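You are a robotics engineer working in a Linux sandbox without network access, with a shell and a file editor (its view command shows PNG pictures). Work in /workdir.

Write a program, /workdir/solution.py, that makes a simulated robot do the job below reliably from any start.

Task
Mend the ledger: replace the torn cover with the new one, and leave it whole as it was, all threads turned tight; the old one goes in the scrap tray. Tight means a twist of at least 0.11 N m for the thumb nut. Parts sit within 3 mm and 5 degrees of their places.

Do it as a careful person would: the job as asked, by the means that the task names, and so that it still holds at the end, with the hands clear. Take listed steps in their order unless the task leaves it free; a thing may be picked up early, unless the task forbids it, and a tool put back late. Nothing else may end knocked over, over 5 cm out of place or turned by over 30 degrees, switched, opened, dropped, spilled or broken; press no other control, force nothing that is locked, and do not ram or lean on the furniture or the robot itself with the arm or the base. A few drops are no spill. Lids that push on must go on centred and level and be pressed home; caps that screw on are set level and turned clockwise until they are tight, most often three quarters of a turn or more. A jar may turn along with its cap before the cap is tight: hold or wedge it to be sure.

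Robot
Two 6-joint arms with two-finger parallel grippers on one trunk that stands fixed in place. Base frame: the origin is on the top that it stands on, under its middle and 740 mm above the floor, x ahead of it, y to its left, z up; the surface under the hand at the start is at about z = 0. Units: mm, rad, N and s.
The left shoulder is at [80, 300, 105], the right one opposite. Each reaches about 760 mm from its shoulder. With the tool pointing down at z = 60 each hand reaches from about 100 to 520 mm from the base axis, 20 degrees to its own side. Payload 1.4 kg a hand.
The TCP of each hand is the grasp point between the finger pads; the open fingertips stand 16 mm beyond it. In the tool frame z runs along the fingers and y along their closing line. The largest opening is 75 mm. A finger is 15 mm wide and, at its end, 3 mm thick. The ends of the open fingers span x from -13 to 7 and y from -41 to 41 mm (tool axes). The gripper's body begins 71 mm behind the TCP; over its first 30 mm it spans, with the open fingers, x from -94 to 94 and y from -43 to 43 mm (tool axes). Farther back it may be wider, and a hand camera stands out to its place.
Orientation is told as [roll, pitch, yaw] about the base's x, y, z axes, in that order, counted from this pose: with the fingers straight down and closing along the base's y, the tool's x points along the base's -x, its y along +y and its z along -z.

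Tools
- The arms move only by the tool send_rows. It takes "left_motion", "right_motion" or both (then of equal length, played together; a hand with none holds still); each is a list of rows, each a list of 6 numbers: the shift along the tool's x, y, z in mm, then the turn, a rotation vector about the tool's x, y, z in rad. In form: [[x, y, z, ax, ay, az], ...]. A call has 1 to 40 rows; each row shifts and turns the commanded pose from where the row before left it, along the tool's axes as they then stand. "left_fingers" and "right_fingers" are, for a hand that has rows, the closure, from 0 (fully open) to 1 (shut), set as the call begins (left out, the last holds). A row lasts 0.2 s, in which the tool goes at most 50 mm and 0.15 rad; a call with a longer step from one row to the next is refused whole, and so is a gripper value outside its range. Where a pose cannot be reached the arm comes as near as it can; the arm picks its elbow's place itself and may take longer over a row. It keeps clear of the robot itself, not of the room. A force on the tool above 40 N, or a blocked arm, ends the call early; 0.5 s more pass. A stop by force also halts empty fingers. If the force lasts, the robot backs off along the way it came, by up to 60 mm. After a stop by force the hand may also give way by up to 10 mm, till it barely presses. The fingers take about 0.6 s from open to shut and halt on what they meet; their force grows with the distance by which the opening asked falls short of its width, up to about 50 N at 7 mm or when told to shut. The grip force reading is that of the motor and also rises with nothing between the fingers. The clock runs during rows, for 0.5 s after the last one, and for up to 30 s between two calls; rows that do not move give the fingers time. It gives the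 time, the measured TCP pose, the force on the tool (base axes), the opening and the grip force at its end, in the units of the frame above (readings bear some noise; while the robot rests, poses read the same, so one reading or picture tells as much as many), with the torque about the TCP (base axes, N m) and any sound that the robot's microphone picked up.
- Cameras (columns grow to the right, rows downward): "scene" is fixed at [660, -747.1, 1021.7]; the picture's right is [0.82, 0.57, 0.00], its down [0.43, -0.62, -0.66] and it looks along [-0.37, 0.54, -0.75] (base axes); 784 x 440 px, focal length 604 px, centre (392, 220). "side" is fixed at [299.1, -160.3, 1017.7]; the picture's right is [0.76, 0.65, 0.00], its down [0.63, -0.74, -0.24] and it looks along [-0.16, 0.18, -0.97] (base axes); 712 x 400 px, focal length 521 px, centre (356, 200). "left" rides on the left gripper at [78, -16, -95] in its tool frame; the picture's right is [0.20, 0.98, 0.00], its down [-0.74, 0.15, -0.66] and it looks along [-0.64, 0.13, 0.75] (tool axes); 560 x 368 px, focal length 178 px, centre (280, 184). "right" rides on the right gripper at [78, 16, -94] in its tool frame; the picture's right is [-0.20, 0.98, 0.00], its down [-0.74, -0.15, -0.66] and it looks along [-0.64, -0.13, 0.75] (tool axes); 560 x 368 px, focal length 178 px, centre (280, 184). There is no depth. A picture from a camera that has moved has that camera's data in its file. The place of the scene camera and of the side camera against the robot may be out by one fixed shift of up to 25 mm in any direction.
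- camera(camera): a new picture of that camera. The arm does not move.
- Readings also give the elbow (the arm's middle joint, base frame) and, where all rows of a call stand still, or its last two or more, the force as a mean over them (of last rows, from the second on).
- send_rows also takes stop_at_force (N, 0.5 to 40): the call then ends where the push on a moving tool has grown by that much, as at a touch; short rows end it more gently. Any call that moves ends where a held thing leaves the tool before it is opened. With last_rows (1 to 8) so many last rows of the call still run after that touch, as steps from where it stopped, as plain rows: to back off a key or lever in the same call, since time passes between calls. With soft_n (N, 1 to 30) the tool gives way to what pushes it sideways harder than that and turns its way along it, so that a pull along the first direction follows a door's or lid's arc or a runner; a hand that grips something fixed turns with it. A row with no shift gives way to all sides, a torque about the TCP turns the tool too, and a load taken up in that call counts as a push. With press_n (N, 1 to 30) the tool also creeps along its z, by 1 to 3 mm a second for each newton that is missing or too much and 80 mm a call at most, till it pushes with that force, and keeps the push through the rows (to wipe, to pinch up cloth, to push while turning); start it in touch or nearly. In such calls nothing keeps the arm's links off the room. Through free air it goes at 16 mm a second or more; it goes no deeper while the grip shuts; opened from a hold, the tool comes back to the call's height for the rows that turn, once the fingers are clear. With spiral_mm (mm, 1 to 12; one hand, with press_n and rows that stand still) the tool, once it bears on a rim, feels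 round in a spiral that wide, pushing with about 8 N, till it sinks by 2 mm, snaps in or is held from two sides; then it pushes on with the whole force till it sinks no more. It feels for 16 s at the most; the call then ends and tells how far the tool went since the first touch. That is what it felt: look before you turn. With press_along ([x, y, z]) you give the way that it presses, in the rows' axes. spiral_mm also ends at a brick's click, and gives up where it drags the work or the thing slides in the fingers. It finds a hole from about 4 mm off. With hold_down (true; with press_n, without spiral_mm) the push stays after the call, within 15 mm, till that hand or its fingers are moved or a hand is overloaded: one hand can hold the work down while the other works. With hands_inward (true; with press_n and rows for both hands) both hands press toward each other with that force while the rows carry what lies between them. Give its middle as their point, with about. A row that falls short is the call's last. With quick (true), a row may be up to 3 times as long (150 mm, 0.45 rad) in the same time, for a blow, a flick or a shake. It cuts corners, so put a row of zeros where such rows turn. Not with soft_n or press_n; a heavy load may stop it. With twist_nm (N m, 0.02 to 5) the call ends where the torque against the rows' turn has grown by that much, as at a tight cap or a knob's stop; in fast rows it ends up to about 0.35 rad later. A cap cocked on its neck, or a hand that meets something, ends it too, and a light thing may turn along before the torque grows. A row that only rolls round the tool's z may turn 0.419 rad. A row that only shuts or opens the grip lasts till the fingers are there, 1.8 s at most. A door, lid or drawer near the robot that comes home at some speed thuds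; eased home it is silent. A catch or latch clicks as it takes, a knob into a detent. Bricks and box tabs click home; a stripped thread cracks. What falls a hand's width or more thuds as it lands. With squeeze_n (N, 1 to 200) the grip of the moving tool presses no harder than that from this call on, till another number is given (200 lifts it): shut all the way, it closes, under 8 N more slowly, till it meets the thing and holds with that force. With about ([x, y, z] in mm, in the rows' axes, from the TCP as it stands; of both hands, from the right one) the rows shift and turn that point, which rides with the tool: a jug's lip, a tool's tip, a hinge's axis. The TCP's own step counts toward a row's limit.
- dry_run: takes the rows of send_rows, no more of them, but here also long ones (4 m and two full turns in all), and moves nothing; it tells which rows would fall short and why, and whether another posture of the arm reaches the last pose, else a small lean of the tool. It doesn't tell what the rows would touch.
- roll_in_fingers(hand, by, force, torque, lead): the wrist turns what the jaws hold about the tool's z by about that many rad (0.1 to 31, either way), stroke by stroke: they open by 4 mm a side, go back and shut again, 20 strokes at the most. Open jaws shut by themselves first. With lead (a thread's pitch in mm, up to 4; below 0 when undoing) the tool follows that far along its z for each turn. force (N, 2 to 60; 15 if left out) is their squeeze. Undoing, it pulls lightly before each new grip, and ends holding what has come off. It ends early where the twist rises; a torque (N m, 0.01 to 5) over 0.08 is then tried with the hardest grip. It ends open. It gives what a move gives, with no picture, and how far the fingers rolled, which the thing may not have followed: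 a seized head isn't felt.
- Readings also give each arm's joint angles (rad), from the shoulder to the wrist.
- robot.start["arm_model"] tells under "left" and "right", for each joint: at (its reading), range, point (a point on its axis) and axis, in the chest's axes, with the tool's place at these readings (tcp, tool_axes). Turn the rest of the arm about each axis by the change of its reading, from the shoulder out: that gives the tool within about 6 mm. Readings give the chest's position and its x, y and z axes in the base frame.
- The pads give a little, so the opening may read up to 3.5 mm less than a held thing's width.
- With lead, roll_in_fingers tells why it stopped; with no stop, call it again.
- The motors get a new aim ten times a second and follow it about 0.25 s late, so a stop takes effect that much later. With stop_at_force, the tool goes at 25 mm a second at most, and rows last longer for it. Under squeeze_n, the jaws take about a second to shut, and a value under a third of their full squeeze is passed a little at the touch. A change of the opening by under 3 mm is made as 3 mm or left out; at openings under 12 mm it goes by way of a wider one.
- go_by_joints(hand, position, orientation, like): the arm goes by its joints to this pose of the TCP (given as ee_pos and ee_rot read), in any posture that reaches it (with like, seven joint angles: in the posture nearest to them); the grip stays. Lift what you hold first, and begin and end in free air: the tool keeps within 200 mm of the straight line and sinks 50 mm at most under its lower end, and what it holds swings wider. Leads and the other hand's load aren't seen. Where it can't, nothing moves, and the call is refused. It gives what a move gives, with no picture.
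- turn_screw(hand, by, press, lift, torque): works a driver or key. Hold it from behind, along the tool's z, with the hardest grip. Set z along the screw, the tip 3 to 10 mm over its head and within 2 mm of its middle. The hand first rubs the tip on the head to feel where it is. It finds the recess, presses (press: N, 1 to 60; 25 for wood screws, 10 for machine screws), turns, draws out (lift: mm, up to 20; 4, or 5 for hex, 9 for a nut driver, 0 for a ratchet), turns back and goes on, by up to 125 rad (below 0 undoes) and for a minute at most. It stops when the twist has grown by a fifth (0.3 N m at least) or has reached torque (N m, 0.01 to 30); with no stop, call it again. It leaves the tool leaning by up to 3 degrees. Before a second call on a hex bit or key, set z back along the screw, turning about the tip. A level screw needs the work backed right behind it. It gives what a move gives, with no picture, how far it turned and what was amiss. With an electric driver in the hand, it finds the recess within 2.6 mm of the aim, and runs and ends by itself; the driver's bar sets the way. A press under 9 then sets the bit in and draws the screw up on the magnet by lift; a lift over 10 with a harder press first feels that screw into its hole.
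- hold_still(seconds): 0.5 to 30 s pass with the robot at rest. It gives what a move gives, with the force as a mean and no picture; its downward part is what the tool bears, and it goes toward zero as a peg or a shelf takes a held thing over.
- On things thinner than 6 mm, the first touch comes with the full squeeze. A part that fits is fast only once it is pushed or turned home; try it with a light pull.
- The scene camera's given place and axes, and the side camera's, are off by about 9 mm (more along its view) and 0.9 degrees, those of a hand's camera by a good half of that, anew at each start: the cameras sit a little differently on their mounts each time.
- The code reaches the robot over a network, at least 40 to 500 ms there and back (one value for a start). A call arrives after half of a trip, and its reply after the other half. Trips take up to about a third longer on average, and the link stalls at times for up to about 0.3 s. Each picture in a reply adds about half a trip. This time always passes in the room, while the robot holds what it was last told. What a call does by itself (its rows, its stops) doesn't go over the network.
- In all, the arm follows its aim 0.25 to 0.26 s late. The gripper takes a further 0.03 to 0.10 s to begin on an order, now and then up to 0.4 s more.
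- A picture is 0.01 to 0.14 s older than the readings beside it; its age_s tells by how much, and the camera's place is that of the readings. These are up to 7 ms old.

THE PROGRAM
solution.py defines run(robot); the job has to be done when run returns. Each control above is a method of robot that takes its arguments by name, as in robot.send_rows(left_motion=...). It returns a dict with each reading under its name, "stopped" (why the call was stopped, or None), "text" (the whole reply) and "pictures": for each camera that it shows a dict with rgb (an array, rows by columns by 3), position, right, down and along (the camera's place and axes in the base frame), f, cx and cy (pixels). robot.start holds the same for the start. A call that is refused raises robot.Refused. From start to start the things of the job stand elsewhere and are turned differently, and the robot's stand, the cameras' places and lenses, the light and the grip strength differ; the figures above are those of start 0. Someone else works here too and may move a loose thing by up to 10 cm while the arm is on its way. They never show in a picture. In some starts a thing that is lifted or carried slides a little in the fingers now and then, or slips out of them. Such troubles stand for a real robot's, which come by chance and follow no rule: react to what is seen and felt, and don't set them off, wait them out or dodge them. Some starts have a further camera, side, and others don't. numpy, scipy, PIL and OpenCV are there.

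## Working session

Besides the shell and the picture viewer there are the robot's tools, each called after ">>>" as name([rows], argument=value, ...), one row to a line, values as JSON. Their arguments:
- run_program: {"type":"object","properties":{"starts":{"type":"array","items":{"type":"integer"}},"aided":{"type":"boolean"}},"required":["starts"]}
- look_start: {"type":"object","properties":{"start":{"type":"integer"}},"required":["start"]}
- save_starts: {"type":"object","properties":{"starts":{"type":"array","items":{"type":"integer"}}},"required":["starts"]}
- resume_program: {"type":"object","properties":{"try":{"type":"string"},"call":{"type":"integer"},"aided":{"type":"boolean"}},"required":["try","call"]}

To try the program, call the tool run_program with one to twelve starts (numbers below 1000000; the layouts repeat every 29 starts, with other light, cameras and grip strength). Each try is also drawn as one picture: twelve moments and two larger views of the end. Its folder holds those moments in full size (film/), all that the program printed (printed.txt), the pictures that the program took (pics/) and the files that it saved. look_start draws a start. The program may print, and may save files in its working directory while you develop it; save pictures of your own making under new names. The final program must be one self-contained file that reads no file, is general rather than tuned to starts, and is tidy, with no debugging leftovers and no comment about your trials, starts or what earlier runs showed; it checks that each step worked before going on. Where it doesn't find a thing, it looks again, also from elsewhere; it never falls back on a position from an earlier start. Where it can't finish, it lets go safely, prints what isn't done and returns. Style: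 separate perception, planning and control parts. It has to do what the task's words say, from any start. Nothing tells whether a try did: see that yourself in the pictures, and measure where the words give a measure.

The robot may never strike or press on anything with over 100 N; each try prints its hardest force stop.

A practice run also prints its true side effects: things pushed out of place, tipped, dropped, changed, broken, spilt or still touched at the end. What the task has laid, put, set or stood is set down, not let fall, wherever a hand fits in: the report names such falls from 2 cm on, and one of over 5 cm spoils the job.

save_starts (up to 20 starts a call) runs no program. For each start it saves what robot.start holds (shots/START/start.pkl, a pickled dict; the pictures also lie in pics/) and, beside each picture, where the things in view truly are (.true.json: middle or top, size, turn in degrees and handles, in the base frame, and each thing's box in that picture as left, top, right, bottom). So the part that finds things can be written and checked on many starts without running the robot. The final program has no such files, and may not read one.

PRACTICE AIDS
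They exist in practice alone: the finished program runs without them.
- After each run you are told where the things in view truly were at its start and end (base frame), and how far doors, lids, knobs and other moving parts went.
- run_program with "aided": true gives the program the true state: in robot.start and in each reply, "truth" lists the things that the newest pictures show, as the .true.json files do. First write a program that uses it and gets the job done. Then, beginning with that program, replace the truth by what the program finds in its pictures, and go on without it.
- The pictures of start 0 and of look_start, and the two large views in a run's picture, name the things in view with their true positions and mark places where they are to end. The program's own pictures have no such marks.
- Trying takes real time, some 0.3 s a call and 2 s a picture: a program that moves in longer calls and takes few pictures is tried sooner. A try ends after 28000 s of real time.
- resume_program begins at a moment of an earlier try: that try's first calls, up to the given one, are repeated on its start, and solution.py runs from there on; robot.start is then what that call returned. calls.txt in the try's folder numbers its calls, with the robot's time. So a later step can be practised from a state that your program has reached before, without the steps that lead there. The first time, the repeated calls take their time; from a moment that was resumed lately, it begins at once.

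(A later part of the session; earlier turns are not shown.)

```bash
cd /workdir && cat src/h_planning.py
```

```text
# =====================================================================================
# Planning
# =====================================================================================

HOVER = 82.0                # a TCP height at which the fingers pass over all things of the job
CLEARANCE = 11.0            # between a carried thing and what is under it
CARRY_LIMIT = 80.0          # nothing is carried higher
NUT_GRIP = FINGER_REACH + 1.5   # the TCP over a gripped nut's underside
NUT_OPENING, BAR_OPENING = 40.0, 46.0
TIP_FROM_FACE, TIP_FROM_SIDE = 1.25, 0.8    # so far a nut is turned before it falls on by itself
BAR_GRIPS = [down_pose((BAR_MIDDLE, 0, BOARD_HEIGHT + FINGER_REACH + 0.5), yaw)
             for yaw in (-np.pi / 2, np.pi / 2)]


class Reach:
    """What one arm can do, by its joints' limits and by what stands round its foot.

    Its ease at a pose is the way left to the nearest limit in rad; 200 mm of room count as one rad.
    """

    RADIUS = 535.0                              # from its foot, with the fingers down
    ELBOW_LIMIT, HAND_LIMIT = -65.0, -10.0      # the least x of each
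    BODY = np.array([(x, y * way, -68) for x, y in ((-94, 22), (-20, 47), (20, 47)) for way in (1, -1)])
    TIPS = np.array([(0, 27, FINGER_REACH), (0, -27, FINGER_REACH)])
    STRICT, LENIENT = 0.015, -0.025             # the least ease in plans, and in carrying them out

    def __init__(self, side, calibration):
        self.side, self.calibration, self.chain = side, calibration, calibration.chains[side]
        self.outward = 1 if side == "left" else -1
        self.body = np.vstack([self.BODY, (94, -16 * self.outward, -68)])      # with its camera

    @property
    def home(self):
        return self.around(0.25, 230, 162)

    def room(self, angles):
        """How much nearer the arm may come to the pole, to its own foot or to the wall."""
        def gap(points, half):
            return np.linalg.norm(np.maximum(np.abs(points) - half, 0), axis=-1).min()

        tool, _, points = self.chain.links(angles)
        elbow, wrist = points[2], points[4]
        body, tips = (apply(tool, part) - self.chain.foot for part in (self.body, self.TIPS))
        to_pole = (gap(inverse(tool)[:2, :2] @ -tool[:2, 3], (94, 35)) - 22, gap(wrist[:2], 0) - 92,
                   gap(elbow[:2] + np.outer((0.3, 0.5, 0.7, 0.85), (wrist - elbow)[:2]), 0) - 50)
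        to_foot = gap(body, (0, 0, 84)) - 73, gap(tips, (*PLATE_HALF, 20)) - 26
        to_wall = elbow[0] - self.ELBOW_LIMIT, (tool[0, 3] - self.HAND_LIMIT) / 4
        return min(to_pole + to_foot + to_wall)

    def ease_of(self, angles):
        return -1.0 if angles is None else min(self.chain.margin(angles), self.room(angles) / 200)

    def ease(self, *poses):
        return min(self.ease_of(self.calibration.angles(self.side, pose)) for pose in poses)

    def angles(self, pose, least_ease=STRICT):
        angles = self.calibration.angles(self.side, pose)
        return angles if self.ease_of(angles) > least_ease else None

    def turn_between(self, first, last):
        """How far the hand turns, within its wrist's range, from one pose to the other; or None."""
        ends = [self.calibration.angles(self.side, pose) for pose in (first, last)]
        if any(angles is None for angles in ends):
            return None
        turn = (ends[1] - ends[0])[[0, 5]] @ np.sign(self.chain.axes[[0, 5], 2])
        return turn + wrap(tool_yaw(last) - tool_yaw(first) - turn)

    def bearing(self, point):
        return float(np.arctan2(point[1] - self.chain.foot[1], point[0] - self.chain.foot[0]))

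    def range_to(self, point):
        return float(np.linalg.norm(point - self.chain.foot))

    def around(self, swing, radius, z, roll=0.0):
        """A tool pose by the arm's own frame, whatever the calibration: swing counts outward."""
        swing *= self.outward
        pose = down_pose(self.chain.foot + radius * heading(swing) + (0, 0, z), swing + roll)
        return self.calibration.tool(self.side, self.chain.solve(pose))


def survey_poses(reach):
    """High poses from which the hand's camera sees all of this arm's side of the table."""
    stops = ((0.0, 300, 0.0), (-0.6, 300, 0.0), (-1.0, 290, 0.0), (-1.05, 270, 1.3), (-0.3, 190, 0.0))
    for swing, radius, roll in stops:
        yield reach.around(swing, radius, 158, roll * reach.outward)


def viewing_poses(reach, point, terrain):
    """Varied poses from which the hand's camera looks down on a point, as near to it as can be."""
    bearing, hand = reach.bearing(point), hand_points(FULL_OPENING)
    for roll, z in ((0.0, 135), (1.4, 105), (0.6, 150), (-1.4, 95), (-0.6, 125)):
        for short in (0, 30, 60, 90, 120, 160):
            place = point * (1, 1, 0) + 30 * heading(bearing + roll) - short * heading(bearing)
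            pose = down_pose(place + (0, 0, z), bearing + roll)
            if terrain.headroom(apply(pose, hand)) > 12 and reach.angles(pose, 0.03) is not None:
                yield pose
                break


def joint_path(reach, first, last):
    """Tool poses along the straight way of the joints, none lower than its lower end."""
    count = int(np.ceil(max(np.abs(last - first).max() / 0.07, 1)))
    poses = [reach.calibration.tool(reach.side, first + (last - first) * k / count)
             for k in range(count + 1)]
    floor = min(poses[0][2, 3], poses[-1][2, 3])
    return [shift(z=max(0, floor - pose[2, 3])) @ pose for pose in poses[1:]]


def route(reach, start_angles, goal, terrain, opening):
    """A way for the empty hand to the goal: straight if that is clear, else over the top; or None."""
    def is_clear(pose):
        angles = reach.calibration.angles(reach.side, pose)
        return (angles is not None and reach.chain.margin(angles) > -0.1 and reach.room(angles) > least_room
                and terrain.headroom(apply(pose, points)) > 4)

    goal_angles = reach.angles(goal, reach.LENIENT)
    if goal_angles is None:
        return None
    ends = [reach.calibration.tool(reach.side, start_angles), goal]
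    points, least_room = hand_points(opening), min(0, reach.room(start_angles)) - 10
    for detour, z in itertools.product(([], [reach.angles(reach.home)]), (0, HOVER + 15, 125, 150)):
        stops = [start_angles, highest_over(reach, ends[0], z), *detour, highest_over(reach, goal, z),
                 goal_angles]
        stops = [stop for stop in stops if stop is not None]
        poses = [pose for pair in zip(stops, stops[1:]) for pose in joint_path(reach, *pair)]
        between = [pose for pose in poses if all(np.hypot(*(pose - end)[:2, 3]) > 12 for end in ends)]
        if all(map(is_clear, between)):
            return poses
    return None


def highest_over(reach, pose, z, least_ease=0.0):
    """Joint angles with the tool raised toward this height as far as it goes, or None."""
    for height in np.arange(z, pose[2, 3], -6):
        angles = reach.angles(shift(z=height - pose[2, 3]) @ pose, least_ease)
        if angles is not None:
            return angles
    return None


def hover_over(reach, grip):
    """The pose from which the hand comes down to a grip."""
    angles = highest_over(reach, shift(z=24) @ grip, HOVER)
    return shift(z=24) @ grip if angles is None else reach.calibration.tool(reach.side, angles)


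def can_get_to(reach, grip, terrain):
    return route(reach, reach.angles(reach.home), hover_over(reach, grip), terrain, FULL_OPENING) is not None


def carry_path(reach, thing, hold, start, goal, terrain, least_ease=Reach.STRICT):
    """Tool poses that take a held thing low over the table from above start to above goal, or None."""
    under, hand, grip = thing.underside(), hand_points(30), inverse(hold)
    terrain = terrain.cleared([apply(end, under) for end in (start, goal)], CARRY_LIMIT - CLEARANCE)
    turn = reach.turn_between(start @ grip, goal @ grip)
    for flats in [] if turn is None else level_ways(start, goal, turn):
        heights = np.array([CLEARANCE - terrain.headroom(apply(flat, under)) for flat in flats])
        if heights.max() > CARRY_LIMIT:
            continue
        heights = np.maximum(heights, [2 - terrain.headroom(apply(flat @ grip, hand)) for flat in flats])
        heights[[0, -1]] = np.maximum(heights[[0, -1]], (start[2, 3], goal[2, 3]))
        heights = ndimage.maximum_filter1d(heights, 3)
        poses = [shift(z=z) @ flat @ grip for z, flat in zip(heights, flats)]
        if is_smooth(reach, poses, least_ease):
            return poses
    return None


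def level_ways(start, goal, turn):
    """Rows of poses from start to goal, short ones first: each by one point, turning all along or there."""
    first, last = start[:2, 3], goal[:2, 3]
    sidesteps = ((0, 0), (45, 0), (90, 0), (-45, 0), (0, 60), (0, -60))
    points = [point + step for point in ((first + last) / 2, first, last) for step in sidesteps]
    legs = [np.linalg.norm([point - first, last - point], axis=1) + 1 for point in points]
    for point, (before, after) in sorted(zip(points, legs), key=lambda way: round(way[1].sum())):
        for shares in ([before / (before + after)] * 2, [0, 1])[:2 if abs(turn) > 0.1 else 1]:
            keys = np.c_[[first, point, point, last], yaw_of(start) + turn * np.r_[0, shares, 1]]
            marks = np.r_[0, np.linalg.norm(np.diff(keys, axis=0) * (1, 1, 150), axis=1).cumsum()]
            steps = np.linspace(0, marks[-1], int(marks[-1] / 12) + 3)
            rows = np.array([np.interp(steps, marks, column) for column in keys.T]).T
            yield [flat_pose(x, y, 0, yaw) for x, y, yaw in rows]


def is_smooth(reach, poses, least_ease):
    """Whether the arm can pass through these poses without a joint meeting its limit."""
    last = None
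    for pose in poses:
        angles = reach.angles(pose, least_ease)
        if angles is None or (last is not None and np.abs(angles - last).max() > 1):
            return False
        last = angles
    return True


def peek_pose(cover, goal, grip, terrain):
    """Where a held cover leaves the camera a view of the spine's side of its goal."""
    toward_camera = np.sign(grip[1, 0])
    poses = [goal @ shift(-40, along * toward_camera) for along in (12, 0, -12, 25, -25, 45, -45)]
    under, least_headroom = cover.underside(), goal[2, 3] + CLEARANCE - CARRY_LIMIT
    return next((pose for pose in poses if terrain.headroom(apply(pose, under)) > least_headroom), goal)


def rubbing_strokes(count):
    """The ends (x, y, yaw) of a few strokes across a middle, in other directions at each count."""
    k = 6 * count + np.arange(6)
    angles = k * (np.pi + 0.5) + 0.35 * np.sin(2 * k)
    return np.r_[np.c_[7 * np.cos(angles), 7 * np.sin(angles), 0.02 * np.sin(1.7 * k)], np.zeros((1, 3))]


@dataclass
class Move:
    side: str
    grip: np.ndarray        # the tool in the cover's axes
    goal: np.ndarray
    is_last: bool


def ease_at(reach, grip, pose):
    """The arm's ease in taking up or putting down a thing that has this pose."""
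    return min(0.2, reach.ease(pose @ grip, shift(z=30) @ pose @ grip))


def has_room(tool, terrain):
    return terrain.headroom(apply(tool, hand_points(BAR_OPENING))) > -2


def plan_cover_move(reaches, cover, goals, terrain, least_ease):
    """A move of the cover to one of the goals, or to a place from which a second move gets it there."""
    def peek(goal, grip):
        return peek_pose(cover, goal, grip, terrain)

    def ease_at_goal(reach, grip, goal):
        lifted = flattened(goal, POST_HEIGHT + CLEARANCE + 3)
        return min(0.2, reach.ease(goal @ grip, lifted @ grip, peek(lifted, grip) @ grip))

    def has_path(reach, grip, start, goal):
        ease = min(least_ease, ease_at(reach, grip, start) - 0.01)
        return carry_path(reach, cover, inverse(grip), start, goal, terrain, ease) is not None

    ways = list(itertools.product(reaches, BAR_GRIPS))
    is_low = cover.level < 1 and not cover.astray
    firsts = [(ease_at(*way, cover.pose), way) for way in ways
              if not is_low or has_room(cover.pose @ way[1], terrain.tight(1))]
    firsts = [(ease, way) for ease, way in firsts
              if ease > Reach.LENIENT and can_get_to(way[0], cover.pose @ way[1], terrain)]
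    lasts = [(ease_at_goal(*way, goal), way, goal) for way in ways for goal in goals]
    lasts = [last for last in lasts if last[0] > least_ease + 0.02]

    direct = [(min(first, last) - 0.02 * abs(wrap(yaw_of(goal) - yaw_of(cover.pose))), way, goal)
              for first, way in firsts for last, other, goal in lasts if other is way]
    for _, (reach, grip), goal in sorted(direct, key=lambda option: -option[0]):
        if has_path(reach, grip, cover.pose, peek(goal, grip)):
            return Move(reach.side, grip, goal, True)

    def is_within_reach(spot):
        bar = apply(spot, (BAR_MIDDLE, 0, 0))
        return all(any(way[0].range_to(bar) < Reach.RADIUS for _, way, *_ in choices)
                   for choices in (firsts, lasts))

    options = []
    for room, spot in [spot for spot in free_spots(cover, terrain) if is_within_reach(spot[1])][:800]:
        eases = {id(way): ease_at(*way, spot) if has_room(spot @ way[1], terrain) else -1
                 for way in {id(option[1]): option[1] for option in firsts + lasts}.values()}
        for (first, way), (last, other, goal) in itertools.product(firsts, lasts):
            ease = min(eases[id(way)], eases[id(other)])
            if ease > least_ease + 0.035:
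                merit = ease + (first + last) / 2 + min(room, 45) / 300 - distance(spot, cover.pose) / 5000
                options.append((merit, way, spot, other, goal))
    for _, way, spot, (reach, grip), goal in sorted(options, key=lambda option: -option[0])[:150]:
        if (has_path(*way, cover.pose, spot) and has_path(reach, grip, spot, peek(goal, grip))
                and can_get_to(reach, spot @ grip, terrain)):
            return Move(way[0].side, way[1], spot, False)
    return None


def plan_slide(reaches, cover, terrain):
    """A slide by the fingertips, over bare table, to where a hand can take the cover's bar; or None."""
    def merit(goal):
        way = np.vstack([apply(blend(cover.pose, goal, share), under) for share in (0.3, 0.6, 1)])
        if terrain.tight().headroom(way) < -PLATE_HEIGHT or not all(map(terrain.is_open, way)):
            return -1
        eases = [ease_at(reach, grip, goal) for reach in reaches for grip in BAR_GRIPS
                 if has_room(goal @ grip, terrain)]
        room = terrain.elbow_room(apply(goal, under))
        return max(eases, default=-1) + min(room, 25) / 250 - distance(goal, cover.pose) / 1500

    if cover.pose[2, 3] > 2.5:
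        return None
    under = cover.underside()
    goals = [shift(*length * heading(k * np.pi / 8)) @ flattened(cover.pose, 0)
             for length in (25, 45, 70, 100) for k in range(16)]
    goal = max(goals, key=merit)
    places = [(x, y, BOARD_HEIGHT + FINGER_REACH) for x, y in ((15, 0), (15, 50), (15, -50), (-35, 30))]
    reaches = sorted(reaches, key=lambda reach: reach.range_to(goal[:3, 3]))
    for reach, place, roll in itertools.product(reaches, places, (0, 0.7, -0.7, 1.4, -1.4)):
        grip = down_pose(place, reach.bearing(goal[:3, 3]) + roll - yaw_of(goal))
        if (all(ease_at(reach, grip, end) > Reach.STRICT and has_room(end @ grip, terrain)
                for end in (cover.pose, goal)) and can_get_to(reach, cover.pose @ grip, terrain)):
            return Move(reach.side, grip, goal, False) if merit(goal) > 0 else None
    return None


def free_spots(cover, terrain, least_room=14):
    """Poses at which the cover lies on bare table, in mixed order, each with the room round it."""
    under, spots = cover.underside(), []
    for x, y in terrain.plan.places[::3, ::3][terrain.room[::3, ::3] > BOOK_HALF[0] + least_room - 4]:
        for yaw in np.radians(range(0, 360, 12)):
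            spot = flat_pose(x, y, 0, yaw)
            room = terrain.elbow_room(apply(spot, under))
            if room >= least_room:
                spots.append((room, spot))
    return [spots[k] for k in np.random.default_rng(0).permutation(len(spots))]


@dataclass
class Sweep:
    """The yaws between which a hand can turn a nut, and the yaw with the best view of the cover."""
    side: str
    low: float
    high: float
    view: float


def plan_sweep(reaches, cover, post, terrain):
    """The sweep of the hand that has the most room at this post, or None."""
    centre, points = apply(cover.pose, POSTS[post]), hand_points(40)
    body = points[points[:, 2] < -50]

    def free_yaws(reach):
        def is_free(yaw):
            low, high = (down_pose((*centre[:2], z), yaw) for z in (55, HOVER))
            return reach.ease(low, high) > 0.04 and terrain.headroom(apply(low, body)) > 0

        yaws = reach.bearing(centre) + np.linspace(-2.0, 2.0, 41)
        runs = [list(run) for free, run in itertools.groupby(yaws, is_free) if free]
        return max(runs, key=len, default=[])

    choices = {reach.side: free_yaws(reach) for reach in reaches}
    side = max(choices, key=lambda side: min(30, len(choices[side])) * (1.35 if side == "left" else 1))
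    yaws = choices[side]
    if len(yaws) < 5:
        return None
    view = max(yaws, key=lambda yaw: heading(yaw) @ (centre - cover.pose[:3, 3]))
    return Sweep(side, yaws[0], yaws[-1], view)


def nut_rest(reach, nut, hold, start, terrain, keep_from, suits):
    """A pose on bare table for a held nut: one that suits, is near and roomy, and away from a point."""
    def away_from(point, enough=np.inf):
        return np.minimum(np.linalg.norm(places - point[:2], axis=1), enough)

    places = terrain.plan.places[::2, ::2].reshape(-1, 2)
    room = terrain.room[::2, ::2].ravel()
    from_robot = np.minimum(away_from(np.zeros(2), 190), away_from(reach.chain.foot))
    merit = 4 * np.minimum(room, 60) + 3 * from_robot + away_from(keep_from, 380) - away_from(start[:3, 3])
    for index in np.argsort(-merit):
        tools = nut_grips(reach, shift(*places[index]), terrain, 0.12) if room[index] >= 28 else []
        tools = (tool for tool in tools if finger_room(tool, terrain) > 9)
        for tool in itertools.islice(tools, None if nut.is_on_side else 1):
            goal = flattened(tool @ hold, 0)
            if suits(goal) and carry_path(reach, nut, hold, start, goal, terrain, Reach.LENIENT):
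                return goal
    return None


def nut_grips(reach, pose, terrain, least_ease, is_on_side=False):
    """Tool poses at which the hand can take a nut that has this pose, the best first."""
    foot, hand = pose[:3, 3], hand_points(NUT_OPENING)
    if reach.range_to(foot) > Reach.RADIUS:
        return
    yaws = reach.bearing(foot) + np.array(sorted(np.linspace(-2.0, 2.0, 29), key=abs))
    if is_on_side:
        yaws = [yaw_of(pose) + skew + k * np.pi / 2 for skew in (0, 0.15, -0.15, 0.3, -0.3) for k in range(4)]
    for yaw in yaws:
        grip = down_pose(foot + (0, 0, NUT_GRIP), yaw)
        if (terrain.headroom(apply(grip, hand)) > -1
                and reach.ease(grip, shift(z=45 - foot[2] / 2) @ grip) > least_ease):
            yield grip


def finger_room(tool, terrain):
    """How far the fingers round a nut are from the side of anything, even if the arm droops."""
    hand = hand_points(NUT_OPENING)
    hand[hand[:, 2] < 0, 2] += 4
    return terrain.clearance(apply(tool, hand))


def pitched_grip(centre, yaw, pitch):
    """The tool, pitched about its closing line, with a nut's centre just within the tips of its pads."""
    return down_pose(centre, yaw) @ make_pose(turn=(0, pitch, 0)) @ shift(7, 0, 2 - FINGER_REACH)


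def plan_tipping(reach, pose, is_on_side, terrain, least_room):
    """The hand's yaw and its first and last pitch to tip a nut that has this pose; or None.

    A nut that stands on a face is tipped onto its side; one on its side, onto its hole.
    """
    foot = pose[:3, 3]
    if reach.range_to(foot) > Reach.RADIUS or terrain.elbow_room(foot) < 20:
        return None
    hand = pitched_hand_points(NUT_OPENING)
    if is_on_side:
        centre, middles = foot + (0, 0, NUT_RADIUS), (0, -0.15, 0.15, -0.3)
        ways = [(yaw_of(pose), TIP_FROM_SIDE), (yaw_of(pose) + np.pi, -TIP_FROM_SIDE)]
    else:
        centre, middles = foot + (0, 0, NUT_HEIGHT / 2), (0, 0.06, -0.06)
        ways = [(reach.bearing(foot) + roll, -TIP_FROM_FACE)
                for roll in sorted(np.linspace(-1.6, 1.6, 17), key=lambda roll: abs(abs(roll) - 1.3))]
    for middle, (yaw, turn) in itertools.product(middles, ways):
        pitches = middle + turn * np.linspace(-0.5, 0.5, 5)
        poses = [pitched_grip(centre, yaw, pitch) for pitch in pitches]
        if (terrain.headroom(np.vstack([apply(tool, hand) for tool in poses])) > least_room
                and reach.ease(*poses, shift(z=26) @ poses[0]) > least_room / 100):
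            return yaw, pitches[0], pitches[-1]
    return None
```

```bash
cd /workdir && cat src/i_control.py; cat dev/debug.py dev/res.py dev/drops.py
```

```text
# =====================================================================================
# Control
# =====================================================================================

class Trouble(Exception):
    """A step did not work; whoever catches this may look again and try anew."""


class Arm:
    """Moves one arm by true poses, and keeps what its readings tell."""

    BACKLASH = np.radians([0.12, 0.03, 0.0, 0.0, 0.045, 0.05])

    def __init__(self, robot, side, world):
        self.robot, self.side, self.world, self.calibration = robot, side, world, world.calibration
        self.chain, self.reach = self.calibration.chains[side], Reach(side, self.calibration)
        self.command = read_pose(robot.start, side)
        self.stated_mount = inverse(self.command) @ Picture(robot.start["pictures"][side]).pose
        self.motors = self.chain.solve(self.command, self.chain.zero)
        self.slack, self.trim = np.zeros(6), np.zeros(6)
        self.held = None
        self.hold = self.first_hold = None      # the held thing in the tool's axes: now, and as taken
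        self.is_parked, self.was_stopped = False, False
        self.note(robot.start)

    def note_pose(self, read, guess):
        motors = self.chain.solve(read, guess)
        if motors is not None:
            self.slack = np.clip(self.slack + motors - self.motors, -self.BACKLASH, self.BACKLASH)
            self.motors = motors
        self.read, self.angles = read, self.motors - self.slack

    def note(self, reply):
        self.joints = list(reply[self.side + "_joint angles"])
        self.note_pose(read_pose(reply, self.side), np.array(self.joints)[Chain.JOINTS])
        self.opening = reply[self.side + "_gripper_width"]
        self.force = np.array(reply.get(self.side + "_mean force", reply[self.side + "_contact_force"]))
        self.moment = np.array(reply[self.side + "_moment"])

    @property
    def pose(self):
        return self.calibration.tool(self.side, self.angles)

    def view(self):
        data = self.robot.camera(camera=self.side)["pictures"][self.side]
        self.note_pose(Picture(data).pose @ inverse(self.stated_mount), self.motors)
        return View(data, self.side, self.angles, self.opening, self.calibration)

    def command_for(self, pose):
        angles = self.calibration.angles(self.side, pose)
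        if angles is None:
            raise Trouble(f"the {self.side} arm does not reach {pose[:3, 3].round()}")
        return self.chain.forward(np.clip(angles + self.trim, *(self.chain.limits + (0.004, -0.004)).T))

    def send(self, commands, stride=25.0, wait=0, rest=0, opening=None, **options):
        """Plays rows through these commanded poses; tells whether something stopped them."""
        poses, pace = [self.command] * (wait + 1), 0.36 if options.get("quick") else 0.145
        for command in commands:
            first, step = poses[-1], twist_of(inverse(poses[-1]) @ command)
            count = int(max(np.linalg.norm(step[:3]) / stride, np.linalg.norm(step[3:]) / pace)) + 1
            poses += [blend(first, command, (k + 1) / count) for k in range(count)]
        poses += [poses[-1]] * rest
        if opening is not None:
            options[self.side + "_fingers"] = float(1 - opening / FULL_OPENING)
        self.is_parked = False
        return any(self.play(poses[first:first + 40], options) for first in range(1, len(poses), 40))

    def play(self, poses, options):
        """One call. The robot rounds each row, so the next one makes up for that."""
        rows, commands = [], [self.command]
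        for pose in poses:
            step = twist_of(inverse(commands[-1]) @ pose)
            rows.append(step[:3].round(1).tolist() + step[3:].round(3).tolist())
            commands.append(commands[-1] @ make_pose(rows[-1][:3], rows[-1][3:]))
        try:
            reply = self.robot.send_rows(**{self.side + "_motion": rows}, **options)
        except self.robot.Refused as refusal:
            raise Trouble(f"a move of the {self.side} arm was refused: {refusal}") from None
        self.note(reply)
        self.command = self.where_stopped(commands, reply["stopped"]) if reply["stopped"] else commands[-1]
        self.was_stopped |= bool(reply["stopped"])
        if self.held is not None and (self.opening < 8 or "left the tool" in str(reply["stopped"])):
            raise Trouble(f"the {self.let_go(astray=True).name} slipped from the {self.side} hand")
        return bool(reply["stopped"])

    def where_stopped(self, poses, reason):
        """A stop leaves the command at the tool, or on the rows' line as far as the tool got."""
        def miss(pose):
            return np.linalg.norm(twist_of(inverse(pose) @ self.read) * (1, 1, 1, 100, 100, 100))

        if "line" not in reason:
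            return self.read.copy()
        return min((blend(a, b, share) for a, b in zip(poses, poses[1:])
                    for share in np.linspace(0, 1, 6)), key=miss)

    def follow(self, poses, **options):
        return self.send([self.command_for(pose) for pose in poses], **options)

    def glide(self, poses, **options):
        """Follows poses through free air and comes to rest."""
        was_stopped = self.follow(poses, rest=2, **options)
        lag = twist_of(inverse(self.command) @ self.read)
        if was_stopped or np.linalg.norm(lag[:3]) > 32 or np.linalg.norm(lag[3:]) > 0.17:
            self.command, self.trim = self.read.copy(), np.zeros(6)
            raise Trouble(f"the {self.side} arm did not get where it was sent")

    def reset_command(self):
        """In free air: makes the read pose the commanded one, whatever stops have made of that."""
        turn = Rotation.from_matrix((self.read @ POINT_DOWN)[:3, :3]).as_euler("xyz")
        try:
            reply = self.robot.go_by_joints(hand=self.side, position=self.read[:3, 3].tolist(),
                                            orientation=turn.tolist(), like=self.joints)
        except self.robot.Refused:
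            return
        self.command, self.trim, self.was_stopped = self.read.copy(), np.zeros(6), False
        self.note(reply)

    def miss(self, pose):
        return twist_of(inverse(pose) @ self.pose)

    def settle(self, pose, tolerance=0.7, tries=5):
        """Trims the command till the tool rests at the pose, for the joints lag behind it."""
        for _ in range(tries):
            miss = self.miss(pose)
            if np.linalg.norm(miss[:3]) < tolerance and np.linalg.norm(miss[3:]) < tolerance / 90:
                break
            commanded = self.chain.solve(self.command, self.motors)
            self.trim = np.clip(commanded - self.angles, -0.06, 0.06)
            self.follow([pose], stride=3, rest=1)
            if np.linalg.norm(self.force) > 12 and distance(pose, self.pose) > 5:
                self.trim = np.zeros(6)
                raise Trouble(f"something is in the way of the {self.side} hand")

    def shut(self, squeeze):
        """Shuts the fingers; tells whether they met something as wide as a nut or a cover's bar."""
        self.send([], rest=6, opening=0, squeeze_n=squeeze)
        return 9 < self.opening < 30

    def open(self, opening):
        self.send([], rest=4, opening=opening)

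    def take(self, thing, hold):
        self.held, self.hold, self.first_hold = thing, hold, hold
        thing.pose, thing.landmark, thing.astray = None, None, False

    def check_hold(self):
        """Looks how the held thing sits in the hand; gives the view with the thing masked."""
        view = self.view()
        guess = self.first_hold if self.held in self.world.nuts else self.hold
        seen = self.world.sight_held(view, self.held, guess)
        if seen is not None:
            self.hold = seen
        return view

    def let_go(self, astray=False):
        """Books the held thing as lying where it is now."""
        thing, self.held = self.held, None
        thing.pose, thing.astray = self.pose @ self.hold, astray
        return thing

    def feel(self, pose, force, stride=2.0):
        """Goes slowly toward a pose; tells whether it met something on the way."""
        return self.follow([pose], stride=stride, stop_at_force=force)


class NutTurner:
    """One hand that turns the nut on one post, stroke by stroke, and keeps count of its height."""

    SQUEEZE, HARDEST = 40, 200
    GUARD = 0.11                # a stroke ends where the twist grows by so many N m
    AIM, PROOF = 0.20, 0.15     # N m beyond the friction: what is tried for, and what counts as tight

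    def __init__(self, arm, post, sweep):
        self.arm, self.world, self.post, self.sweep = arm, arm.world, post, sweep
        self.most_strokes = int(2 * (NUT_FREE - NUT_SEAT) / THREAD_LEAD / (sweep.high - sweep.low))
        self.frictions = []     # the twists read at the ends of free clockwise strokes
        self.droop = 0.0        # how far under its command the tool comes to rest

    @property
    def height(self):
        height = self.world.nut_heights[self.post]
        return NUT_FREE if height is None else height

    @property
    def yaw(self):
        middle = (self.sweep.low + self.sweep.high) / 2
        return middle + wrap(tool_yaw(self.arm.pose) - middle)

    def grip(self, yaw, lift=0.0):
        """The tool's pose with the nut between the fingers, whose tips stay clear of the cover's bar."""
        x, y, _ = self.world.post_place(self.post)
        if self.arm.held:
            return down_pose((x, y, self.height + lift), yaw) @ make_pose(-self.arm.hold[:3, 3])
        return down_pose((x, y, max(self.height, NUT_SEAT + 2.5) + NUT_GRIP + lift), yaw)

    def note_height(self, height):
        self.world.note_nut(self.post, float(np.clip(height, NUT_SEAT, NUT_FREE)))

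    def yaws_to(self, yaw, pace):
        return np.linspace(self.yaw, yaw, int(abs(yaw - self.yaw) / pace) + 2)[1:]

    def check_centred(self):
        if np.linalg.norm(self.arm.miss(self.grip(self.yaw))[:2]) > 7:
            raise Trouble("the hand was pushed off the nut's middle")

    def swing(self, yaw):
        """Opens the fingers and takes them round the nut to this yaw, a little above their grip."""
        poses = [self.grip(step, self.droop + 4) for step in (self.yaw, *self.yaws_to(yaw, 0.34))]
        self.arm.glide(poses + [self.grip(yaw, self.droop)], quick=True,
                       wait=2 if self.arm.opening < 35 else 0, opening=NUT_OPENING)
        self.check_centred()

    def look(self):
        """Finds the ledger anew, for it creeps; gives the nut's height as seen, which corrects the count."""
        if abs(self.yaw - self.sweep.view) > 0.3 or self.arm.opening < 35:
            self.swing(self.sweep.view)
        view = self.arm.view()
        if not self.world.sight(view, self.world.cover):
            raise Trouble("the ledger is not where it was")
        seen = self.world.sight_nut_on_post(view, self.post)
        if seen is not None and abs(seen - self.height) > 2.5:
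            self.note_height((seen + self.height) / 2)
        return seen

    def turn(self, yaw, press=0.0, is_guarded=True):
        """Grips the nut and turns it toward this yaw; tells whether a rising twist ended that."""
        arm, first = self.arm, self.yaw
        poses = [self.grip(step, (step - first) * THREAD_LEAD + self.droop - press)
                 for step in self.yaws_to(yaw, 0.14)]
        force = dict(squeeze_n=self.HARDEST)
        if is_guarded:
            force = dict(squeeze_n=self.SQUEEZE, twist_nm=self.GUARD)
        was_stopped = arm.follow(poses, wait=5 if arm.opening > 30 else 0, rest=1, opening=0, **force)
        self.world.cover.landmark = None
        if not 19 < arm.opening < 28:
            raise Trouble("the fingers lost the nut")
        self.check_centred()
        rise = (self.yaw - first) * THREAD_LEAD
        if arm.held is None:
            self.droop = float(np.clip(self.droop + 0.6 * arm.miss(self.grip(self.yaw, rise))[2], -3, 5))
        self.note_height(self.height + rise)
        return was_stopped

    def comes_up(self):
        """Pulls lightly at the gripped nut; tells whether it came off its post."""
        arm, base, start = self.arm, self.arm.command, self.arm.pose[2, 3]
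        for lift in range(5, 24, 3):
            arm.send([shift(z=lift) @ base], stride=2.5, rest=3)
            rise = arm.pose[2, 3] - start
            if arm.force[2] < (-3.5 if rise < 2.5 else -6):
                break
            if rise > 5:
                return True
        arm.send([base], stride=3)
        return False

    def undo(self):
        """Turns the nut off its thread, and ends with it lifted in the fingers."""
        is_tight = self.height < NUT_FREE - 0.2
        for count in range(self.most_strokes):
            if count % 3 == 2:
                self.look()
            self.swing(self.sweep.low)
            is_stuck = self.turn(self.sweep.high, is_guarded=not is_tight)
            is_tight = is_stuck and self.height < NUT_SEAT + 3
            underside = np.clip(self.arm.pose[2, 3] - self.height, NUT_GRIP - 3, NUT_GRIP + 3)
            if (self.height > NUT_FREE - 1 or is_stuck and not is_tight) and self.comes_up():
                self.world.note_nut(self.post, None)
                self.arm.take(self.world.nuts[self.post], shift(z=underside) @ POINT_DOWN)
                return
        raise Trouble("the nut does not come off")

    def start_thread(self, attempt):
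        """Rubs the held nut onto its post, wider at each attempt, and gives it a stroke; tells if it took."""
        arm, high = self.arm, self.sweep.high
        arm.glide([self.grip(step, 15) for step in self.yaws_to(high, 0.14)] + [self.grip(high, 7)], stride=4)
        self.world.sight(arm.check_hold(), self.world.cover)
        arm.settle(self.grip(high, 3), 0.4, 8)
        arm.follow([self.grip(high, -3)], stride=1, rest=1)
        strokes = rubbing_strokes(attempt) * min(0.7 + 0.2 * attempt, 1.1)
        arm.follow([shift(x, y) @ self.grip(high, -3) for x, y, _ in strokes], stride=2, rest=1)
        arm.trim = np.zeros(6)
        self.turn(self.sweep.low, press=3)
        arm.follow([self.grip(self.yaw)], stride=2)
        if self.comes_up():
            self.world.note_nut(self.post, None)
            return False
        arm.held = None
        return True

    def tighten(self):
        """Turns the nut down till it bears the twist; tells whether that is on its seat."""
        for count in range(self.most_strokes):
            if count % 3 == 2:
                self.look()
            self.swing(self.sweep.high)
            if not self.turn(self.sweep.low + 0.3):
                self.frictions.append(self.arm.moment[2])
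            elif self.wind_up() > self.PROOF:
                seen = self.look()
                return (self.height if seen is None else seen) < NUT_SEAT + 3.8
        raise Trouble("the nut does not get tight")

    def wind_up(self):
        """Turns on in small steps with the hardest grip; gives the twist that the nut has borne."""
        friction = max(0.02, np.median(self.frictions or [0.04]))
        self.arm.shut(self.HARDEST)
        twists, borne = [], 0.0
        while borne < self.AIM and len(twists) < 14 and self.yaw > self.sweep.low:
            self.arm.send([self.arm.command @ flat_pose(0, 0, 0, 0.025)], rest=2)
            twists.append(self.arm.moment[2] - friction)
            if len(twists) >= 3:
                borne = max(borne, np.median(twists[-3:]))
        return float(borne)


# ---- development only ----
import functools,pickle,traceback,sys,time
class Logger:
    def __init__(s,robot): s.r=robot;s.start=robot.start;s.Refused=robot.Refused;s.log=[('start',{},robot.start)];s.truth=robot.start.get('truth');s.t=0
    def __getattr__(s,name):
        def f(**k):
            r=getattr(s.r,name)(**k);s.log.append((name,k,r));s.truth=r.get('truth',s.truth);s.t=r.get('time',s.t);return r
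        return f
def tilt_of(pose): return float(np.arccos(min(1.0,abs(pose[2,2]))))
OUT=[];LOG=[None]
def say(*a): OUT.append(f'{len(LOG[0].log)-1:3d} '+' '.join(str(x) for x in a))
def P(T): return 'None' if T is None else '(%.1f %.1f %.1f y%.1f t%.1f)'%(*T[:3,3],np.degrees(yaw_of(T) if T[2,2]>0 else tool_yaw(T)),np.degrees(tilt_of(T)))
def TW(e): return '[%.1f %.1f %.1f | %.1f %.1f %.1f]'%(*e[:3],*np.degrees(e[3:]))
def tru(name): return ' '.join('<%g %g %g y%g t%g>'%(*t['centre'][:2],t['foot_top_z'][0],t['yaw'],t['tilt']) for t in (LOG[0].truth or []) if name in t['name'])
def wrapm(cls,name,after,before=None):
    old=getattr(cls,name)
    @functools.wraps(old)
    def new(*a,**k):
        if before: before(*a,**k)
        r=old(*a,**k)
        if after: after(r,*a,**k)
        return r
    setattr(cls,name,new)
FITS=[]
ALL=[]
_fo=fit_outline
def fit_outline(o,p,g,sp,st=0):
    f=_fo(o,p,g,sp,st);FITS.append(f)
    ALL.append(dict(call=getattr(p,'call',-1),edges=dict(vars(o.edges)),blocks=o.blocks,guess=g,spread=sp,stage=st,pose=f.pose,matched=f.matched,share=f.share,hidden=np.packbits(p.hidden),cam=p.pose.copy()));return f
wrapm(Arm,'view',lambda v,a:setattr(v,'call',len(LOG[0].log)-1))
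wrapm(World,'sight',lambda r,w,v,t,loaded=False:say('sight',v.side[0],t.name,r,'SIDE' if t.is_on_side else '' if t.is_upright else 'HOLE',P(t.pose) if r else '',' '.join('%d/%.2f'%(f.matched,f.share) for f in FITS),tru(t.name) if r else ''),lambda *a,**k:FITS.clear())
wrapm(World,'sight_held',lambda r,w,v,t,h:say('held',t.name,None if r is None else TW(twist_of(inverse(h)@r)),tru(t.name)))
wrapm(World,'sight_nut_on_post',lambda r,w,v,p:say('nut on post',r and '%.1f'%r,'exp',w.nut_heights[p] and '%.1f'%w.nut_heights[p],tru('nut')))
def _send(r,a,c,**k):
    a.reply=LOG[0].log[-1][2]
    o={x:y for x,y in k.items() if x in('opening','stop_at_force','twist_nm','press_n','spiral_mm') and y is not None}
    e=twist_of(inverse(a.command)@a.read)
    if (o and not k.get('quick')) or r or VERBOSE or (k.get('rest')==3): say('  send',a.side[0],o,P(a.pose),'lag',TW(e),'F',a.force,'M',a.moment,'w',a.opening,'STOP '+str(a.reply['stopped'])[11:75] if r else '')
    x=[l for l in a.reply['text'].split('\n') if not l.startswith(('left','right','chest','time','stopped'))]
    if x: say('   text',' / '.join(x)[:300])
VERBOSE=False
wrapm(Arm,'send',_send)
wrapm(NutTurner,'comes_up',lambda r,t:say('comes_up',r,P(t.arm.pose),t.arm.force,tru('nut')))
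wrapm(NutTurner,'wind_up',lambda r,t:say('twist',r,[x[2]['left_moment'][2] for x in LOG[0].log[-14:] if 'left_moment' in x[2]],t.frictions and np.median(t.frictions),'h %.2f'%t.height,tru('nut'),tru('ledger')))
wrapm(Arm,'settle',lambda r,a,p,*x,**k:say('  settled',TW(a.miss(p))))
wrapm(Arm,'reset_command',None,lambda a:say('  reset',TW(twist_of(inverse(a.command)@a.read))))
for n in[n for n in vars(Job) if not n.startswith('_') and n not in('next_step','mend','turner_at','confirm','left_undone') and callable(getattr(Job,n))]+['find','close_in','carry','set_down','survey','put_aside','clear_hands']:
    wrapm(Job if n in vars(Job) else Hands,n,None,lambda s,*a,n=n,**k:say('==',n,'t=%.0f'%LOG[0].t,*[getattr(x,'name',getattr(x,'side',x)) for x in a if isinstance(x,(int,str,Thing,Arm))]))
_pcm=plan_cover_move
def plan_cover_move(*a):
    t=time.time();m=_pcm(*a);say('plan',m and (m.side,'%.0f'%np.degrees(tool_yaw(m.grip)),P(m.goal),m.is_last),'%.1fs'%(time.time()-t));return m
_run=run;_ti=Trouble.__init__
def _tinit(s,*a): _ti(s,*a);say('!! trouble',*a)
Trouble.__init__=_tinit
JOBS=[];wrapm(Hands,'__init__',lambda r,s,*a:JOBS.append(s))
import copy,glob,os
RESUME=None
SNAP={}
def THINGS(w): return [w.torn,w.new,w.ledger,w.tray]+w.nuts
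def snapshot(job):
    w=job.world
    return copy.deepcopy(dict(call=len(LOG[0].log)-1+OFFSET[0],cal={k:v for k,v in vars(job.calibration).items() if k!='chains'},table=w.green,lain=w.lain,heights=w.nut_heights,
        things=[{k:getattr(t,k) for k in('level','pose','landmark','on_ledger','astray','is_upright','is_on_side','refuge')} for t in THINGS(w)],
        arms={h:{k:v for k,v in vars(a).items() if k not in('robot','calibration','chain','reach','held','reply','world')} for h,a in job.arms.items()},
        job={k:v for k,v in vars(job).items() if isinstance(v,(bool,int,float,set,tuple))}))
def restore(job,S):
    w=job.world;vars(job.calibration).update(S['cal']);w.green=S['table'];w.lain=S.get('lain',w.lain);vars(job).update(S['job']);w.nut_heights=S.get('heights',[None,None])
    for h,a in job.arms.items(): vars(a).update(S['arms'][h])
    for t,d in zip(THINGS(w),S['things']): vars(t).update(d)
    for c in(w.torn,w.new): dress_cover(c,w.nut_heights if c.on_ledger else None)
    for n in w.nuts: dress_nut(n,n.is_on_side)
OFFSET=[0];_next=Job.next_step;K=[0];STOP=[None];HOOK=[None]
class Enough(BaseException): pass
def next_step(job):
    if RESUME and K[0]==0:
        S=pickle.load(open(glob.glob(f'/workdir/runs/{RESUME[0]}/snap.pkl')[0],'rb'));S=[s for s in S.values() if s['call']==RESUME[1]][-1];restore(job,S);OFFSET[0]=S['call'];K[0]=1
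        if HOOK[0]: HOOK[0](job)
    call=len(LOG[0].log)-1+OFFSET[0];st=_next(job)
    if call not in SNAP:
        SNAP[call]=snapshot(job);say('STEP',st and st[0].__name__,'at call',call);pickle.dump(SNAP,open('snap.pkl','wb'))
    if STOP[0] and st and STOP[0](job,st): return None
    return st
Job.next_step=next_step
def run(robot):
    np.set_printoptions(suppress=True,precision=2,linewidth=200)
    robot=LOG[0]=Logger(robot);t0=time.time()
    global RESUME
    if isinstance(RESUME,list):
        def gap(c):
            S=pickle.load(open(f'/workdir/runs/{c[0]}/snap.pkl','rb'))[c[1]];return sum(distance(S['arms'][h]['read'],read_pose(robot.start,h)) for h in('left','right'))
        RESUME=min(RESUME,key=gap);print(RESUME)
    if RESUME: OFFSET[0]=RESUME[1];robot.start=pickle.load(open(glob.glob(f'/workdir/runs/{RESUME[0]}/log.pkl')[0],'rb'))[0][2];robot.log[0]=('start',{},robot.start)
    try: _run(robot)
    except Enough: pass
    except Exception: OUT.append(''.join(l+'\n' for l in traceback.format_exc().split('\n') if 'File' in l and 'in new' not in l or l[:1] not in ' '));print(traceback.format_exc()[-200:])
    finally:
        open('trace.txt','w').write('\n'.join(OUT)+'\n')
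        for n,k,r in robot.log:
            for p in r.get('pictures',{}).values(): p['rgb']=np.asarray(p['rgb'],np.uint8)
        pickle.dump(robot.log,open('log.pkl','wb'));pickle.dump(ALL,open('fits.pkl','wb'))
        if JOBS:
            w=JOBS[0].world;np.save('table.npy',w.green);print('calls',len(robot.log),'sim %.0f'%robot.t,'real %.0f'%(time.time()-t0),'troubles',sum('!!' in l for l in OUT))
RESUME=('046_start159',164)
STOP[0]=lambda job,st: st[0].__name__=='fit_new_cover'

# ---- development only: the test opens the fingers on the way ----
_glide=Arm.glide;DROPS=Counter();RNG=[None];CHANCE=dict(cover=.75,nut=.3);MOST=dict(cover=1,nut=2)
def glide(arm,poses,**k):
    if RNG[0] is None: RNG[0]=np.random.default_rng(int(np.asarray(LOG[0].start['pictures']['scene']['rgb']).sum()))
    if arm.held is not None and k.get('stride')==20:
        kind=arm.held.name.split()[-1]
        if DROPS[arm.held.name]<MOST[kind] and RNG[0].random()<CHANCE[kind]:
            DROPS[arm.held.name]+=1;n=RNG[0].integers(1,len(poses)+1);say('INJECT',arm.held.name,n,len(poses))
            if n>2: arm.follow(poses[:n-2],stride=20)
            arm.follow(poses[max(0,n-2):n],stride=20,opening=40)
            raise Trouble(f'the {arm.let_go(astray=True).name} slipped from the {arm.side} hand')
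    return _glide(arm,poses,**k)
Arm.glide=glide
```

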